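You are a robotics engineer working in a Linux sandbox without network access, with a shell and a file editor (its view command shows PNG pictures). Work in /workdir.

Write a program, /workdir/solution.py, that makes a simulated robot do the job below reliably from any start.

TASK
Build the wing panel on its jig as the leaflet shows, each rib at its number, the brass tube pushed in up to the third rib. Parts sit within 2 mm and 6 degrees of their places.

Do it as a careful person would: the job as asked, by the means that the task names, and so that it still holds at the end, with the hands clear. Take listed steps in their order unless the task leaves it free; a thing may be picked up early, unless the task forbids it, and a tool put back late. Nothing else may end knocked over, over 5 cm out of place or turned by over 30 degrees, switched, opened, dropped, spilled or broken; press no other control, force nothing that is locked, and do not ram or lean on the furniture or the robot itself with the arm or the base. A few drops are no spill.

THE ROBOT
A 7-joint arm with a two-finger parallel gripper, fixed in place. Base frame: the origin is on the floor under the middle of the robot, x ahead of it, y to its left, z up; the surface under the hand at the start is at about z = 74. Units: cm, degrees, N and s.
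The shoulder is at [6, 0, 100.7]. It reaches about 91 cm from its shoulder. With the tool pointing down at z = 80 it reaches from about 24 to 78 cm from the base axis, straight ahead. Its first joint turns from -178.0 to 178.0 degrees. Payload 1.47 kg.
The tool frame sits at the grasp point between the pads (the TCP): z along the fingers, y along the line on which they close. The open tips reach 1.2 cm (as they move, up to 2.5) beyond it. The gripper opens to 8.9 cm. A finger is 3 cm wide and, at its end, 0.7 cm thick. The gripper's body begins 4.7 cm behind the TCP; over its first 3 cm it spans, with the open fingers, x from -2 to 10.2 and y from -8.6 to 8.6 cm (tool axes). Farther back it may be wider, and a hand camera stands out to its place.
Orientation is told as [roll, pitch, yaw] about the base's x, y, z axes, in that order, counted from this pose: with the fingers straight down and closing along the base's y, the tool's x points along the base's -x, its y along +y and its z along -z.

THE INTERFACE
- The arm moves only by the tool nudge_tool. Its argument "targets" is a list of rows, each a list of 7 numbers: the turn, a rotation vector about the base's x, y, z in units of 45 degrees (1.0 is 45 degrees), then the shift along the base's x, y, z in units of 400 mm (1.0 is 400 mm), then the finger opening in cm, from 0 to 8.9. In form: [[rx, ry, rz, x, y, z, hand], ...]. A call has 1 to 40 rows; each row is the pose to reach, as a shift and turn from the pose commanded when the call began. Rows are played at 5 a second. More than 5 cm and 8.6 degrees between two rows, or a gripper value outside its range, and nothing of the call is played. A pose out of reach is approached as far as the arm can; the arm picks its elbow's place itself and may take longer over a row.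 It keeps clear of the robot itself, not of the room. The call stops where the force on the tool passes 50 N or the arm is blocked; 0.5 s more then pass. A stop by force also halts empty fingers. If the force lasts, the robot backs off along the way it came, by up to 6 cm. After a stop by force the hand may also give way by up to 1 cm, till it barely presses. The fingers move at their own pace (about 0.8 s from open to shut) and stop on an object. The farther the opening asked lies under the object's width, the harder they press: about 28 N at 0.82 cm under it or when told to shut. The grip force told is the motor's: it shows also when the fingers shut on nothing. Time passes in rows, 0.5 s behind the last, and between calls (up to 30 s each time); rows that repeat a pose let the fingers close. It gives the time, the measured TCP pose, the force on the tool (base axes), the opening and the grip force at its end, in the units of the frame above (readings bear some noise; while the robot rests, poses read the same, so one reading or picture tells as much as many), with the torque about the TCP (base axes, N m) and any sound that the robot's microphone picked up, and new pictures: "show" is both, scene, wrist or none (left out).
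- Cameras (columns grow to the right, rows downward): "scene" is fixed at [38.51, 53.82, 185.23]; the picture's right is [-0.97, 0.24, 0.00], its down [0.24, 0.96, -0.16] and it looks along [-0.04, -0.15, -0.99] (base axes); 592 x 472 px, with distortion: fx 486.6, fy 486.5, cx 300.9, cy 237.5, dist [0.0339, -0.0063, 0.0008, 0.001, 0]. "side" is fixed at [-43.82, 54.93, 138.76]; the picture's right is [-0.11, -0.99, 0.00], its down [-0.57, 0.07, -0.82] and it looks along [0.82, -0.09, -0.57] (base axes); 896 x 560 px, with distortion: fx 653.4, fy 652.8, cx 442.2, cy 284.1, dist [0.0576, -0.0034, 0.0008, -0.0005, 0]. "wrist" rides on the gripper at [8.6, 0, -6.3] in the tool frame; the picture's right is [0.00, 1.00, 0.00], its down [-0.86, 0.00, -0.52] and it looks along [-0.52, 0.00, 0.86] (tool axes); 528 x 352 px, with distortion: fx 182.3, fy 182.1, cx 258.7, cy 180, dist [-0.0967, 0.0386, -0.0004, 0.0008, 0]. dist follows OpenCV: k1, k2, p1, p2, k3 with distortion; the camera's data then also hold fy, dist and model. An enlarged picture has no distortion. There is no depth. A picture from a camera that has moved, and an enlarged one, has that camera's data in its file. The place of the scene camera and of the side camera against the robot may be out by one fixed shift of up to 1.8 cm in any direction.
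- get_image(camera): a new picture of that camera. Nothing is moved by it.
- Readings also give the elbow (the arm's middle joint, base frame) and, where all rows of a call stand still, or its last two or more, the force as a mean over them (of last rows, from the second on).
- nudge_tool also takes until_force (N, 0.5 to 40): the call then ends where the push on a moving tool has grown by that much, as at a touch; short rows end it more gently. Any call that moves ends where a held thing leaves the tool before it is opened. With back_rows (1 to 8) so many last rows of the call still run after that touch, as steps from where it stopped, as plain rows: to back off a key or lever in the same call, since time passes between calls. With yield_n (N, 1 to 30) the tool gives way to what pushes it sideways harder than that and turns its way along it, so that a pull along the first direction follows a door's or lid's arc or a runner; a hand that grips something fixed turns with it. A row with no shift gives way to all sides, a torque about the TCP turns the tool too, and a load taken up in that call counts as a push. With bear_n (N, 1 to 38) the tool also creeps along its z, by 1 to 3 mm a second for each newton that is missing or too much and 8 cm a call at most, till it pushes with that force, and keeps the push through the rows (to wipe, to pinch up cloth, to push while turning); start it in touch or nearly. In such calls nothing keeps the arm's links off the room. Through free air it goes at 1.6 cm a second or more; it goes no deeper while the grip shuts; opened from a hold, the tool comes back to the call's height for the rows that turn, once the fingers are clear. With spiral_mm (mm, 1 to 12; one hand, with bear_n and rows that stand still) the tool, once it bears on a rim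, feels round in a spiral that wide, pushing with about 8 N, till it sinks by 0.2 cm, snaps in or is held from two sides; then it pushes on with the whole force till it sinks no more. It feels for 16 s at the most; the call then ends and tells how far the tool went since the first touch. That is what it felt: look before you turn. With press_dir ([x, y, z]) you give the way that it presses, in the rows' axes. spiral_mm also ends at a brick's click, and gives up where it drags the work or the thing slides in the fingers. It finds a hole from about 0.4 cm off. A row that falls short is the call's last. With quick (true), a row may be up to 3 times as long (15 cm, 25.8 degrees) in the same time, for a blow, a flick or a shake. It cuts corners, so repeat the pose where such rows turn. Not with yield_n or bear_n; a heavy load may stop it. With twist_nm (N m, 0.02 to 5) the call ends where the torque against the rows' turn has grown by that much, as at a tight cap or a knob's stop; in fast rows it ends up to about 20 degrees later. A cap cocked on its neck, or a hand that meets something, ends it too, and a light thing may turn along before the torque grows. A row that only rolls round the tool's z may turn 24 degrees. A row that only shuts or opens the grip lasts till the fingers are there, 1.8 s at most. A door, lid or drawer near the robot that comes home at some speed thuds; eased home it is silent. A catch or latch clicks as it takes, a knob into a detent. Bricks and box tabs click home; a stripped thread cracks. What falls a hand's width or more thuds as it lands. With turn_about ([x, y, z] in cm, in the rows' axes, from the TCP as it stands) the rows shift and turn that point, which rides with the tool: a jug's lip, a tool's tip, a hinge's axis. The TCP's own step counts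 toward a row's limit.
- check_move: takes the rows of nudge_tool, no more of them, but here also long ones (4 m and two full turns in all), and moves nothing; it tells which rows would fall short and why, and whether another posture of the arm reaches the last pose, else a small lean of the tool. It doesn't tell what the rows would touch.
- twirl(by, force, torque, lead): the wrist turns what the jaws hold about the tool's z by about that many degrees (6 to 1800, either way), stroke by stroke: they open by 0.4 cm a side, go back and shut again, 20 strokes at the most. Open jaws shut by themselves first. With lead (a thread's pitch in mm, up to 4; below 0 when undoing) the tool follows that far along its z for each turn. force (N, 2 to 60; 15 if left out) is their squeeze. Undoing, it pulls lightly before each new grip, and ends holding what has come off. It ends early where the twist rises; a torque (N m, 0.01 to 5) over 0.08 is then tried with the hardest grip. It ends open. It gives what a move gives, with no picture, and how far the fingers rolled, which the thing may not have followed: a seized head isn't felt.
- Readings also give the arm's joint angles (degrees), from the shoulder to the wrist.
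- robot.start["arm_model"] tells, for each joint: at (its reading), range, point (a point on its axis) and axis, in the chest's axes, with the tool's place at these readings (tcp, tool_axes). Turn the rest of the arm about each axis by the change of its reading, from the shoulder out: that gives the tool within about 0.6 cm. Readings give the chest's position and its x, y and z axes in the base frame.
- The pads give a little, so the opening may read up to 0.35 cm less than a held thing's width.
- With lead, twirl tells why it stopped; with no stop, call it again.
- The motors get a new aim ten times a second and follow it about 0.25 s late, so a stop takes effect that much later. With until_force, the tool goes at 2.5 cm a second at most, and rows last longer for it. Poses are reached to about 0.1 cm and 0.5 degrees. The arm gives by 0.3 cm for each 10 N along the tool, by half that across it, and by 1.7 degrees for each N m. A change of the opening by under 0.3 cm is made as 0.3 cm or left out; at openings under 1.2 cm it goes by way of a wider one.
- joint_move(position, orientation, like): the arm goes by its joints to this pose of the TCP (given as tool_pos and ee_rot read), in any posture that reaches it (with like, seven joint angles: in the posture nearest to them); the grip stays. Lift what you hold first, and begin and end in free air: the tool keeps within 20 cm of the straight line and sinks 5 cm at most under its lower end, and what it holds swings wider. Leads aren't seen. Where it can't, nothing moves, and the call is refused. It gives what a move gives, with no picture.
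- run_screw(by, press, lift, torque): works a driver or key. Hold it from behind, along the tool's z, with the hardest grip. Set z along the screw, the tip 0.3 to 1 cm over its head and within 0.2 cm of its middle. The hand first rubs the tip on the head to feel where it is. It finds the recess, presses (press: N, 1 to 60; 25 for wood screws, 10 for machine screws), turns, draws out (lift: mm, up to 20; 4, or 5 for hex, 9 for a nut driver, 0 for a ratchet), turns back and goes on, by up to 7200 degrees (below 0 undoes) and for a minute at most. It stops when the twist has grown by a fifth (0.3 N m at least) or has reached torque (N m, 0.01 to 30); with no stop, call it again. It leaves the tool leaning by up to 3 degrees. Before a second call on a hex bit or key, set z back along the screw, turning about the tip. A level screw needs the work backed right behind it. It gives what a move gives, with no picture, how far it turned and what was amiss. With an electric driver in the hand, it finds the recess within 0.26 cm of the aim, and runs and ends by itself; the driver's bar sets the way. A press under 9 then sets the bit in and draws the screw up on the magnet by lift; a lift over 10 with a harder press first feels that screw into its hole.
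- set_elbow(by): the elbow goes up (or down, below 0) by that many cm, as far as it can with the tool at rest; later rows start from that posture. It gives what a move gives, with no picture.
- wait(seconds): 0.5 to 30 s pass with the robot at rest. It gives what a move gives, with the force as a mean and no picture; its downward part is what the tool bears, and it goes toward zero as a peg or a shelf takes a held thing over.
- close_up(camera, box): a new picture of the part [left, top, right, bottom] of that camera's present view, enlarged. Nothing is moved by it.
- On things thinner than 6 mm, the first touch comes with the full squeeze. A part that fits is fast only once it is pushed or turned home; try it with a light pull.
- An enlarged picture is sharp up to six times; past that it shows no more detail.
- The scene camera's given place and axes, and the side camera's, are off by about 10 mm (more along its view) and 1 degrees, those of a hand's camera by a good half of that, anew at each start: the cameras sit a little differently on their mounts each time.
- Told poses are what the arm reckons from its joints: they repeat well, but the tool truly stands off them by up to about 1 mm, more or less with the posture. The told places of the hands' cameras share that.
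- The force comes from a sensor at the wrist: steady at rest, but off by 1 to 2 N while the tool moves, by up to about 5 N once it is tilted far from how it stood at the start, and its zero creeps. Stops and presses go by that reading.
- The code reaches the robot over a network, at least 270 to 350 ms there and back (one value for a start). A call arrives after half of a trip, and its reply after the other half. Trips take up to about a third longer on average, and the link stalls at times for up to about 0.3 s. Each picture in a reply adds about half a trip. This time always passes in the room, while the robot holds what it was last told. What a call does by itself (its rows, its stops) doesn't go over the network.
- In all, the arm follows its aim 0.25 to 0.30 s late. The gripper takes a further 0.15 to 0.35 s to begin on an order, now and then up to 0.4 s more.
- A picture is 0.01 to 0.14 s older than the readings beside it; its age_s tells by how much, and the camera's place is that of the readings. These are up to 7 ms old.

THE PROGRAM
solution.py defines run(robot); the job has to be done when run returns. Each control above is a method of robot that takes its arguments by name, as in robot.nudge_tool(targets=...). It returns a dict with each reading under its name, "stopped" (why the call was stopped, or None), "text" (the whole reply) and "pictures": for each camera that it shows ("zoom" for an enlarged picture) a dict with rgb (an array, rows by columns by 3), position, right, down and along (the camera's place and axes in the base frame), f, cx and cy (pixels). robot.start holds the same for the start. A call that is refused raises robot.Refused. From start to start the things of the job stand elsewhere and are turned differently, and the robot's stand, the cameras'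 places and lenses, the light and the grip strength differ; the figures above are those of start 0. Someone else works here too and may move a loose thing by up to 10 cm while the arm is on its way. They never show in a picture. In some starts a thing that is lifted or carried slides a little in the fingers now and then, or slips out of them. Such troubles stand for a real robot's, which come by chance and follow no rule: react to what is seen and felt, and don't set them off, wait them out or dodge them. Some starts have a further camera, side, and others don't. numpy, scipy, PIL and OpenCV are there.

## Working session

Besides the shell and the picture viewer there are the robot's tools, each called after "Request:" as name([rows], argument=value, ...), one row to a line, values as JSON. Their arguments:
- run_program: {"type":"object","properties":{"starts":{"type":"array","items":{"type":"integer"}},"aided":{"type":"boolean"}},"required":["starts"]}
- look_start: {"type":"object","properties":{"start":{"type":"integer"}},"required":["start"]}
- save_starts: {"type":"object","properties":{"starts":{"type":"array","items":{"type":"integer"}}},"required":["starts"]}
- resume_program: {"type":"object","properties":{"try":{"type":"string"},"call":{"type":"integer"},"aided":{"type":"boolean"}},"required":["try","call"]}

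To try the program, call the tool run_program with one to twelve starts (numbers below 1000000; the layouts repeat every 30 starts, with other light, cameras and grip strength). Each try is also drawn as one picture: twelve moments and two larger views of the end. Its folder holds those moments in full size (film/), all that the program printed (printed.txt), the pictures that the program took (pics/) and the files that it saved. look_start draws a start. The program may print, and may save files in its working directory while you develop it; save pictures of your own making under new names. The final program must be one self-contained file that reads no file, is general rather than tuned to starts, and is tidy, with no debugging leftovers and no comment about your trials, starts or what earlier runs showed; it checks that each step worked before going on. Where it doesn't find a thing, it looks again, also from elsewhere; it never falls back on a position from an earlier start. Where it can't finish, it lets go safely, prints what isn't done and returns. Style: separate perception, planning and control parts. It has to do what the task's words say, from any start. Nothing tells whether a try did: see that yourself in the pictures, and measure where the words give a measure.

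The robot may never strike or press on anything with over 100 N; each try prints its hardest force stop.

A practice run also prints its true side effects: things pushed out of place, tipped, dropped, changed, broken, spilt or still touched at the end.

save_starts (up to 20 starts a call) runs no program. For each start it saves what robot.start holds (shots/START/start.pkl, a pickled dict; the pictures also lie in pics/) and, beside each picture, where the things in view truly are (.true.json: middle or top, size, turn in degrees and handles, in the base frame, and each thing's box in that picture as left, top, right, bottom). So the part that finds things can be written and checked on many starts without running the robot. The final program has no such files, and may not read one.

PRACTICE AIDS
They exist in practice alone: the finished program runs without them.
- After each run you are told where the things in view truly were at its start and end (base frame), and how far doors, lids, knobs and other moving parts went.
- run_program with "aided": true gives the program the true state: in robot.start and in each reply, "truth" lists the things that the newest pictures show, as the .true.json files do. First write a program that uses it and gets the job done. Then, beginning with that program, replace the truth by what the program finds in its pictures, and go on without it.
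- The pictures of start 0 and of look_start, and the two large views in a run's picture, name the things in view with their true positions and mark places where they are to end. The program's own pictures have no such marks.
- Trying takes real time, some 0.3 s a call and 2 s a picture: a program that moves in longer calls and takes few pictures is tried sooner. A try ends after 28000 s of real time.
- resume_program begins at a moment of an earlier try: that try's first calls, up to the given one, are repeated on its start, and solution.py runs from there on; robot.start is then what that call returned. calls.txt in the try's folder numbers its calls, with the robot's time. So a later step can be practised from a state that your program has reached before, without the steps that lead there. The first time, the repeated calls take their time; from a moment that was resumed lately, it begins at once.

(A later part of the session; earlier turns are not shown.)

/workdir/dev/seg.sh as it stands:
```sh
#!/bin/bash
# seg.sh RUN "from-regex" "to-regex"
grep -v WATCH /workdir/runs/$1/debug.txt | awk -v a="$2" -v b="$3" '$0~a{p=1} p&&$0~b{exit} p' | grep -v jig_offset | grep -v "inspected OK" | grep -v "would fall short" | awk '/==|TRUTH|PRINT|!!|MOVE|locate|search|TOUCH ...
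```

```bash
cd /workdir; W=200 dev/seg.sh 027_start20 "== joiner tube step 1 " "XXX" | grep -v "==" | head -40; echo;  W=200 dev/seg.sh 027_start21 "== rib W2 step 1 " "== rib W3 step 1" | head -40
```

```text
[602] MOVE joiner tube lay to [-33.3 -11. 1.4 0. 0. 0.] from [-31.6 -10.9 1.4 0. 0. 0.] grip [-0. 0. 1.9] hd -180 tilt [0. 0. 0.] op 1.9
[620] move TOUCH at [-33.35 -11. 3.28] togo [0.09 0. -0.98] f [0.7 0. -0.1] w 0.55
[628] fit#152 locate joiner tube guess [-33.4 -11. 1.4 -0. 0.1 0.1] -> [-33.6 -11. 1.4 -0. 0.1 0.] t 2.4
[632] MOVE joiner tube lay to [-32.2 -11. 1.4 0. 0. 0.] from [-33.6 -11. 1.4 -0. 0.1 0.] grip [-0. 0. 1.9] hd 0 tilt [0. -0. 0.] op 1.9
[650] move TOUCH at [-32.13 -10.94 3.31] togo [-0.05 -0.06 -1.] f [0.8 -0.4 -0.4] w 0.55
[659] fit#155 locate joiner tube guess [-32.2 -10.9 1.4 0. -0. 0.1] -> [-32.4 -10.9 1.4 -0. -0. -0.2] t 2.2
[660] MOVE joiner tube thread to [-14.2 1.7 3.7 0. 0. 0.] from [-32.4 -10.9 1.4 -0. -0. -0.2] grip [-6.2 -0. 2.] hd 180 tilt [-0. -0. 0.] op 1.9
[676] move TOUCH at [-31.58 1.74 3.35] togo [0.36 -0.04 -0.07] f [-0.1 -0.5 -0.9] w 0.55
[677] BUTT -0.137
[683] HOLE None
[683] PRINT joiner tube: it is not in line with the hole
[690] move TOUCH at [-38.33 -11.01 3.77] togo [0.04 0.01 -1.29] f [0.4 -0.3 0.2] w 0.55
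[698] fit#161 locate joiner tube guess [-32.2 -11. 1.7 -0. 0.1 0.1] -> [-32.3 -10.9 1.4 0. 0.3 -0.1] t 4.0
[726] MOVE joiner tube thread to [-14.2 1.7 3.7 0. 0. 0.] from [-32.3 -10.9 1.4 0. 0.3 -0.1] grip [-6.2 -0. 2.] hd 180 tilt [0. 0. 0.] op 1.9
[739] !! stopped in row 8: the held thing left the tool; the commanded pose is now the measured one
[739] PRINT joiner tube: it slipped out of the fingers
[745] fit#205 locate joiner tube guess [-26.2 1.7 0.3 0.1 0.3 -0.1] -> [-28.4 0.9 0.3 0. 0.4 -8.1] t 4.3
[774] MOVE joiner tube lay to [33. -10. 2.3 0. -19.6 -0.] from [-28.4 0.9 0.3 0. 0.4 -8.1] grip [-0.1 0. 2.7] hd 172 tilt [3. 20. 0.] op 1.0
[800] fit#248 locate joiner tube guess [33. -10. 1.4 0. -19.4 0.1] -> None t 4.1
[807] fit#249 search joiner tube
[814] fit#250 locate joiner tube guess [33. -10.1 0.3 -0. -0.3 -0.1] -> [33.1 -10.1 0.3 0. -0.3 0.6] t 3.8
[816] MOVE joiner tube lay to [-32.2 -11. 1.4 0. 0. 180.] from [33.1 -10.1 0.3 0. -0.3 0.6] grip [0. 0. 2.3] hd 1 tilt [-0. 0. 0.] op 1.0
[835] move TOUCH at [-32.25 -10.99 3.63] togo [0.04 -0.01 -0.93] f [0.6 -0.1 0.4] w 0.55
[843] fit#254 locate joiner tube guess [-32.3 -11. 1.3 -0. 0.3 0.1] -> [-32.5 -11. 1.4 0. 0.3 -0.] t 2.3
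[844] MOVE joiner tube thread to [-14.2 1.7 3.7 0. 0. 0.] from [-32.5 -11. 1.4 0. 0.3 -0.] grip [-6.2 -0. 2.] hd 180 tilt [0. 0. 0.] op 1.9
[860] move TOUCH at [-31.57 1.62 3.35] togo [0.38 0.08 -0.1] f [-0.1 -0.6 0.3] w 0.55
[861] BUTT -0.12
[867] HOLE [1.11 0.08 0.01]
[870] HOLE [0.82 -0.05 0.04]
[873] HOLE [0.56 0.01 -0.04]
[921] move TOUCH at [-20.91 4.65 3.17] togo [0.36 -0.05 0.03] f [-0.8 -1.1 0.] w 0.0
[922] BUTT -0.138
[964] PRINT undone: []

[121] == rib W2 step 1 clock 276.8 joints [73. 54. -1. 48. 1. 78. -18.]
[122] MOVE rib W2 seat from [-30.7 2. 0.6 -0.1 0.1 -0.] grip [-0. 1.7 3.] hd 90 tilt [10. 0. 0.] op 1.6
[141] move TOUCH at [-11.25 5.04 6.53] togo [-0.02 0.01 -1.94] f [-0.1 0.1 1.1] w 0.28
[143] SLOTTED False
[146] move TOUCH at [-11.25 5.06 6.91] togo [-0.02 0.06 -2.32] f [0.1 -0.9 0.9] w 0.28
[151] move TOUCH at [-11.28 5.03 6.53] togo [-0.06 0.02 -1.94] f [2.4 0.1 0.8] w 0.33
[156] move TOUCH at [-11.18 5.02 6.51] togo [-0.01 0.02 -1.92] f [-0.4 -0.6 0.9] w 0.28
[159] move TOUCH at [-11.27 4.99 6.48] togo [0. -0.02 -1.89] f [-0. -0.4 0.9] w 0.28
[164] move TOUCH at [-11.29 5.18 7.05] togo [-0.06 -0.05 -2.46] f [0.3 -0.4 0.5] w 0.28
[168] move TOUCH at [-11.21 5.08 6.83] togo [0.02 0.05 -2.24] f [-0.1 -0.5 0.5] w 0.28
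[173] move TOUCH at [-11.3 5.04 6.53] togo [-0.05 -0.08 -1.94] f [2.7 0.3 1.2] w 0.33
[178] move TOUCH at [-11.23 5.04 6.53] togo [0.04 -0.08 -1.94] f [0.1 -0.5 1.4] w 0.28
[183] move TOUCH at [-11.3 5.18 7.04] togo [0.03 0.02 -2.45] f [0.2 -0.8 0.6] w 0.28
[188] move TOUCH at [-11.28 5.07 6.87] togo [-0.14 -0.03 -2.28] f [0.1 -0.8 0.2] w 0.33
[193] move TOUCH at [-11.17 5.01 6.5] togo [0.06 0.03 -1.91] f [-1.1 0. 0.9] w 0.28
[198] move TOUCH at [-11.31 5.24 7.11] togo [-0.04 -0.04 -2.52] f [0.3 -0. 0.9] w 0.28
[203] move TOUCH at [-11.19 5.16 6.97] togo [0. 0.04 -2.38] f [-0.2 -0.6 0.4] w 0.28
[208] move TOUCH at [-11.3 5.23 7.03] togo [-0.13 -0.1 -2.44] f [0.6 -0.6 0.5] w 0.28
[213] move TOUCH at [-11.25 4.94 6.53] togo [-0.02 -0.05 -1.94] f [0.1 -0.3 0.7] w 0.33
[218] move TOUCH at [-11.17 5.08 6.49] togo [0.06 0.04 -1.9] f [-1.3 -0.1 0.6] w 0.33
[223] move TOUCH at [-11.48 5.02 7.2] togo [0.05 -0.06 -2.61] f [-0.3 0.1 0.6] w 0.28
[224] PRINT rib W2: it did not go in
[230] move TOUCH at [30.77 3.72 4.75] togo [-0.07 -0.03 -2.16] f [-0.1 -0.7 0.6] w 0.28
[232] move TOUCH at [30.82 3.7 4.92] togo [0.3 0.02 0.08] f [-0.8 0. 0.] w 0.33
[233] move TOUCH at [30.63 3.69 5.08] togo [-0.21 0.03 -0.08] f [0.8 -0.4 0.1] w 0.33
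[235] move TOUCH at [30.77 3.78 4.75] togo [0.01 -0.06 -0.75] f [-0. -0.3 0.7] w 0.28
[235] SLOTTED True
[236] == rib W2 step 2 clock 460.8 joints [41. 31. -12. 108. 16. 33. -27.]
[243] fit#36 locate rib W2 guess [30.8 2.1 1.8 0.1 -0.1 -0.] -> [30.7 2. 0.6 -0.4 0.1 -0.1] t 9.5
[270] == rib W2 step 3 clock 525.0 joints [41. 22. 9. 102. -4. 57. -113.]
[271] MOVE rib W2 seat from [30.7 2. 0.6 -0.4 0.1 -0.1] grip [-0. 2.7 2.8] hd 90 tilt [-0. 0. 0.] op 1.6
[290] move TOUCH at [-11.23 6.03 5.41] togo [-0.05 -0.01 -1.02] f [0.2 -0.1 0.7] w 0.28
```

```bash
cd /workdir; ls; wc -l src/*; cat build.sh; diff -r src dev/src_027 && echo same
```

```text
__pycache__
build.sh
dev
pics
runs
shots
solution.py
src
start0
tr.py
v
    32 src/00_head.py
   218 src/10_geometry.py
   193 src/20_kit.py
   238 src/30_track.py
   328 src/35_find.py
   536 src/50_plan.py
   212 src/60_control.py
   175 src/70_scout.py
   334 src/80_job.py
  2266 total
#!/bin/bash
cd /workdir; cat src/*.py > dev/lib.py; cat dev/lib.py "$@" > solution.py
same
```

```bash
cd /workdir; cat src/80_job.py
```

```text
# ======================================================================================
# Handling
# ======================================================================================

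# From how far a part is brought slowly to its seat.
RUN_UP = {"rib": 1.2, "mount": 2.2, "servo": 1.9, "spar": 1.3, "stringer": 1.3}
# A part that is stopped less far over its seat than this can't be resting on a rim.
UNDER_RIM = {"rib": 0.33, "mount": 0.55, "servo": 1.1, "spar": 0.33, "stringer": 0.33, "tube": 0.33}
MOST_SLIDE = 1.1        # a part may have slid down this far in the fingers
MOST_PROBES = 18
BUTT = np.array([JIG.least[0], SPAR_LINE + TUBE_HOLE[0], 1.2])      # the spot that is touched to gauge x


class Fitter:
    """Picks parts up and sets them down."""

    def __init__(self, pilot, parts):
        self.pilot, self.parts = pilot, parts
        self.arm, self.planner = pilot.arm, pilot.planner
        self.biases = {}            # for each kind of part, where its seat was felt, against where it was seen
        self.regrips = 0            # how often the tube was put back for not being in line

    # ---------------------------------------------------------------- taking hold

    def sight_closely(self, part):
        """Measures a part from right over it."""
        level = np.abs(part.pose[2, :3]) < 0.7
        spread = np.r_[np.where(level, 0.15, 0.04), (2, 2, 2) if part.kind in SMALL else (0.2, 0.2, 0.3)]
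        if part.kind == "rib":
            spread[1] = 0.05
        fit = fit_part(self.pilot.near_views(part, part.pose), part, part.pose, spread, surroundings(self.parts, part))
        if fit.match < 0.35 or displacement(part, fit.pose, part.pose) > 0.7:
            part.trace, part.pose = part.pose, None
            raise Trouble("it is no longer where it was")
        part.trace = part.pose = fit.pose

    def reach_for(self, move):
        """Brings the fingers down to the part."""
        arm, part = self.arm, move.part
        self.pilot.travel(move.grasp.tool(part.pose))
        if move.action != "straighten":
            self.sight_closely(part)
        tool = move.grasp.tool(part.pose)
        arm.set_fingers(move.opening)
        arm.follow([raised(drawn_back(tool, 3.2), max(0.0, arm.aim[2, 3] - tool[2, 3] - 3.2))], 2.0, rest=0)
        arm.settle(drawn_back(tool, 3.2))
        if arm.follow([drawn_back(tool, 0.5 * move.grasp.shallow)], 0.35, guard=4) and move.grasp.shallow:
            met = not arm.follow([drawn_back(tool, -0.6)], 0.1, guard=3)
            arm.follow([drawn_back(arm.aim, 0.06 if met else 0.5)], 0.1)
        if arm.tool[2, 3] > tool[2, 3] + 0.3:
            arm.follow([drawn_back(arm.aim, 3.2)], 1.0)
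            part.pose = None
            raise Trouble("the fingers met something")

    def grip(self, move):
        arm, pilot, part, grasp = self.arm, self.pilot, move.part, move.grasp
        arm.set_fingers(max(0.0, grasp.width - 1.5))
        if abs(arm.width - grasp.width) > 0.15 + 0.2 * grasp.width:
            arm.set_fingers(move.opening)
            arm.follow([drawn_back(arm.aim, 3.2)], 1.0)
            part.pose = None
            raise Trouble("the fingers missed it")
        pilot.held, pilot.hold = part, squared(inverse(arm.tool) @ grasp.gripped(part.pose), inverse(grasp.grip))
        part.pose, part.visited, part.done = None, (*part.visited, part.pose), False

    def let_go(self):
        pilot, part = self.pilot, self.pilot.held
        opening, _ = self.planner.widest_opening(part, raised(self.arm.tool, 0.3), self.arm.width, (1.0, 0.7, 0.45))
        part.trace = part.pose = nearest_twin(part, self.arm.tool @ pilot.hold)
        pilot.held = None
        self.arm.set_fingers(opening)

    # ---------------------------------------------------------------- setting down

    def feel(self, goal, run_up, guard):
        """Goes down to the goal and on, till it touches. Returns how far the tool fell short of the goal,
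        and the sideways push on it."""
        arm = self.arm
        if not arm.is_holding:
            raise Slip("the fingers are empty")
        arm.settle(raised(goal, run_up))
        before = arm.force
        arm.follow([raised(goal, -1)], 0.15, guard=guard)
        return arm.tool[2, 3] - goal[2, 3], (arm.force - before)[:2]

    def is_slotted(self, guard):
        """Whether the held part, lifted a little, meets a wall on both sides. If so it is in its slot,
        though higher than reckoned since it has slid in the fingers, and it is set down again."""
        arm, lifted = self.arm, raised(self.arm.aim, 0.25)
        arm.follow([lifted], rest=0)
        if any(arm.follow([lifted @ shift(y=side)], 0.07, guard=3) for side in (0.35, -0.35)):
            return False
        arm.follow([lifted], 0.1, rest=0)
        arm.follow([raised(lifted, -1)], 0.15, guard=guard)
        return True

    def feel_into(self, place, run_up, guard, first, span):
        """Lowers the held part to the place, trying beside it where it doesn't go in. Returns
        how far beside it the place was found, or None."""
        felt, height = [], run_up + MOST_SLIDE
        has_firm_walls = place[2, 3] < SLOT_FLOOR + 0.5
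        while len(felt) < MOST_PROBES and (probe := next_probe(felt, first, span)) is not None:
            goal = shift(*probe) @ place @ inverse(self.pilot.hold)
            short, push = self.feel(goal, height, guard)
            is_deepest = all(short < other - 0.15 for _, other, _ in felt)
            if short < UNDER_RIM[self.pilot.held.kind] or (has_firm_walls and is_deepest and self.is_slotted(guard)):
                return probe + 0.03 * np.clip(push, -2, 2)
            felt.append((probe, short, push))
            height = max(run_up, 0.6 + max(other for _, other, _ in felt))
            self.arm.follow([raised(goal, height)], 0.6, rest=0)
        return None

    def seat(self, target):
        pilot, part = self.pilot, self.pilot.held
        pilot.travel(raised(target, RUN_UP[part.kind] + MOST_SLIDE) @ inverse(pilot.hold))
        span = (0 if is_free_to_slide(part) else 4, 4)
        bias = self.biases.get(part.kind, np.zeros(2)) * np.sign(span)
        found = self.feel_into(pilot.jig_offset() @ target, RUN_UP[part.kind], 6, bias, span)
        if found is None:
            raise Trouble("it did not go in")
        self.biases[part.kind] = np.clip((bias + found) / 2, -0.1, 0.1)
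        self.let_go()

    def trim(self, place):
        if self.feel_into(place, RUN_UP[self.pilot.held.kind], 6, np.zeros(2), (0, 4)) is None:
            raise Trouble("it did not go back in")
        self.let_go()

    def lay(self, target):
        goal = target @ inverse(self.pilot.hold)
        self.pilot.travel(raised(goal, 1.5 + MOST_SLIDE))
        if self.feel_into(target, 1.5, 4, np.zeros(2), (2, 0)) is None:
            self.feel(goal, self.arm.aim[2, 3] - goal[2, 3], 4)
        self.let_go()

    def unload(self):
        """Lays down what is in the fingers: on a proper rest if it can, else on the open mat, else right below."""
        pilot, part, arm = self.pilot, self.pilot.held, self.arm
        frame = arm.tool @ pilot.hold
        with contextlib.suppress(Trouble):
            if part.kind == "tube" and displacement(part, frame, part.seat) < 10:
                arm.follow([shift(x=min(0.0, station(0) - 1 - carry(frame, part.shape.most)[0])) @ arm.aim], 0.5)
            self.lay(self.planner.way_out(part, frame, pilot.hold, arm.width))
        if pilot.held and arm.is_holding:
            with contextlib.suppress(Trouble):
                arm.follow([raised(arm.aim, TABLE_Z - arm.aim[2, 3])], 0.3, guard=4)
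            self.let_go()

    # ---------------------------------------------------------------- the tube

    def butt(self, tool):
        """Touches the jig's side with the tube's tip, or with the shut fingers. Returns how much sooner
        than at that pose of the tool it is met."""
        arm, before = self.arm, shift(x=-0.7) @ tool
        self.pilot.travel(before)
        if not self.pilot.held:
            arm.set_fingers(0)
        if not arm.follow([before], 0.4, guard=4):
            raise Trouble("the fingers met something")
        arm.follow([shift(x=0.5) @ tool], 0.06, guard=3)
        short = tool[0, 3] - arm.tool[0, 3]
        arm.follow([shift(x=-0.7) @ arm.aim], 0.3, rest=0)
        if abs(short) > 0.42:
            raise Trouble("the jig's side was not where it should be")
        return short

    def thread(self, target):
        """Feeds the tube through W1 and W2 by sight. If it rubs, the ribs tilt and drag the rods along."""
        pilot, arm, tube, rib = self.pilot, self.arm, self.pilot.held, self.parts[1]
        half = tube.shape.most[0]
        pilot.hold = self.planner.rolled(pilot.hold, shift(BUTT[0] - 0.7 - half, BUTT[1], SAFE_HEIGHT))
        pilot.hold = pilot.hold @ shift(x=self.butt(shift(*BUTT) @ shift(x=-half) @ inverse(pilot.hold)))
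        tip, hole = carry(pilot.hold, (half, 0, 0)), carry(rib.seat, (0, *TUBE_HOLE))
        for x in (BUTT[0] - 0.7, hole[0] - 2.5):
            arm.follow([shift(x - half, *hole[1:]) @ inverse(pilot.hold)], 0.6)
        for distance in (1.1, 0.8, 0.5):
            arm.steer(tip, hole - (distance, 0, 0), 3)
            view = pilot.eye.close(hole, 0.5)
            offset = hole_offset(view, rib, tube, view.tool @ pilot.hold)
            if (offset is None or np.abs(offset[1:]).max() > 0.3) and self.regrips < 2:
                self.regrips += 1
                raise Trouble("it is not in line with the hole")
            if offset is not None:
                change = (carry(arm.tool, tip) + offset - hole) * (0, 1, 1)
                hole += change
                arm.follow([shift(*change) @ arm.aim], rest=0)
        if not arm.steer(tip, (target[0, 3] + half, *hole[1:]), 3):
            raise Trouble("it did not go through the holes")
        self.let_go()

    def push_home(self, tube):
        """Pushes the tube's end with the shut fingers, by measure: a push up to a stop would tilt W3."""
        def pushing(spot):
            return pinch(spot - np.array([FINGER_WIDTH / 2, 0, 0.5]), hand(180), 0).grip

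        arm = self.arm
        short = self.butt(pushing(BUTT + (0, 2.9, 0)))
        goal = shift(x=-short - 0.04) @ pushing(landmarks(tube, tube.seat)[0])
        behind = shift(x=tube.pose[0, 3] - tube.seat[0, 3] - 0.7) @ goal
        arm.follow([shift(x=min(0.0, behind[0, 3] - arm.aim[0, 3])) @ arm.aim, behind], 0.5)
        arm.steer((0, 0, 0), goal[:3, 3], 3)
        arm.follow([shift(x=-1) @ arm.aim], 0.5)

    # ---------------------------------------------------------------- whole moves

    def shove(self, move):
        arm, part = self.arm, move.part
        way = (landmarks(part, move.target) - landmarks(part, part.pose))[1] * (1, 1, 0)
        arm.follow([shift(*way) @ arm.aim], 0.4, guard=6)
        arm.follow([shift(*-0.3 * unit(way)) @ arm.aim], 0.3, rest=0)
        part.trace = move.target

    def carry_out(self, move):
        arm, drift = self.arm, move.part.pose[0, 3] - move.target[0, 3]
        self.reach_for(move)
        if move.action == "shove":
            return self.shove(move)
        self.grip(move)
        if move.action == "straighten":
            arm.follow([raised(arm.aim, -0.5)], 0.1, guard=4)
            return self.let_go()
        target = shift(x=-drift) @ arm.tool @ self.pilot.hold if move.action == "trim" else move.target
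        arm.follow([raised(arm.aim, 1.2)], 0.4, rest=0)
        return {"seat": self.seat, "thread": self.thread, "trim": self.trim, "lay": self.lay}[move.action](target)


# ======================================================================================
# The job
# ======================================================================================

STEPS_PER_PART = 30


class Job:
    def __init__(self, robot):
        self.parts = make_parts()
        self.pilot = Pilot(robot, self.parts)
        self.scout = Scout(robot, self.pilot, self.parts)
        self.fitter = Fitter(self.pilot, self.parts)
        self.steps, self.failures = Counter(), Counter()
        self.tries = []             # the latest moves, each with the pose that its part had
        self.shaken = False         # whether something may have upset what is already seated

    def next_part(self):
        """The first part that isn't in place; but what lies astray on the jig is taken off before it."""
        undone = [part for part in self.parts if not part.done]
        return next(itertools.chain(filter(is_astray, reversed(undone)), undone), None)

    def next_move(self, part):
        """The best move that the arm can make, but none like those that have left their part where it was."""
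        self.tries = [(move, before) for move, before in self.tries if is_within(move.part, before, 0.8, 15)]
        fresh = (move for move in self.pilot.planner.moves(part) if not any(is_alike(move, old) for old, _ in self.tries))
        for move in filter(self.pilot.can_do, itertools.islice(fresh, 40)):
            self.tries.append((move, move.part.pose))
            return move
        self.tries, part.trace, part.pose = [], part.pose, None
        raise Trouble("no way was found to take hold of it")

    def advance(self, part):
        """Takes one step toward seating the part, and looks at what came of it."""
        self.pilot.unwind()
        for lost in self.parts:
            if lost.pose is None and (lost is part or lost.trace is not None):
                self.scout.find(lost)
        if self.shaken:
            self.scout.review()
            self.shaken = False
        elif is_threaded(part):
            self.fitter.push_home(part)
            self.scout.inspect([part])
        else:
            self.make(self.next_move(part))

    def make(self, move):
        part = move.part
        self.shaken = move.action in ("straighten", "trim", "thread") or part.done or is_astray(part)
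        self.fitter.carry_out(move)
        if move.action in ("lay", "shove"):
            self.scout.find(part)
        elif move.action != "thread":
            self.scout.inspect([part])
            self.shaken |= part is self.scout.of_kind("rib")[-1]
            if part.done:
                self.tries = []

    def recover(self, part, trouble):
        """Empties the hand after a trouble, and forgets the poses that are now in doubt."""
        pilot, held = self.pilot, self.pilot.held
        print(f"{part.name}: {trouble}")
        self.failures[part] += not isinstance(trouble, Slip)
        if held:
            if not isinstance(trouble, Slip):
                self.tries = self.tries[:-1]
                self.fitter.unload()
            frame = pilot.arm.tool @ pilot.hold
            if pilot.held:
                held.trace = laid(held, pose(axes=frame[:3, :3]), *landmarks(held, frame)[1, :2])
            pilot.held, held.pose, self.shaken = None, None, True
        elif self.failures[part] % 3 == 0:
            for other in pilot.planner.unplaced(part):
                if other.kind in SMALL:
                    other.trace, other.pose = other.pose, None

    def build(self):
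        self.scout.sight_jig()
        self.scout.calibrate()
        self.scout.survey()
        while part := self.next_part():
            self.steps[part] += 1
            if self.steps[part] > STEPS_PER_PART:
                raise Trouble(f"the {part.name} could not be fitted")
            try:
                self.advance(part)
            except Trouble as trouble:
                self.recover(part, trouble)
            if all(part.done for part in self.parts):
                self.scout.review()

    def withdraw(self):
        if self.pilot.held:
            self.fitter.unload()
        if self.pilot.planner.shoulder is not None:
            self.pilot.travel(self.pilot.planner.clear_pose())


def run(robot):
    job = Job(robot)
    for step in (job.build, job.withdraw):
        try:
            step()
        except Trouble as trouble:
            print(f"Stopped: {trouble}.")
    undone = [part.name for part in job.parts if not part.done]
    print("Not in place: " + ", ".join(undone) if undone else "The wing panel is built.")
```

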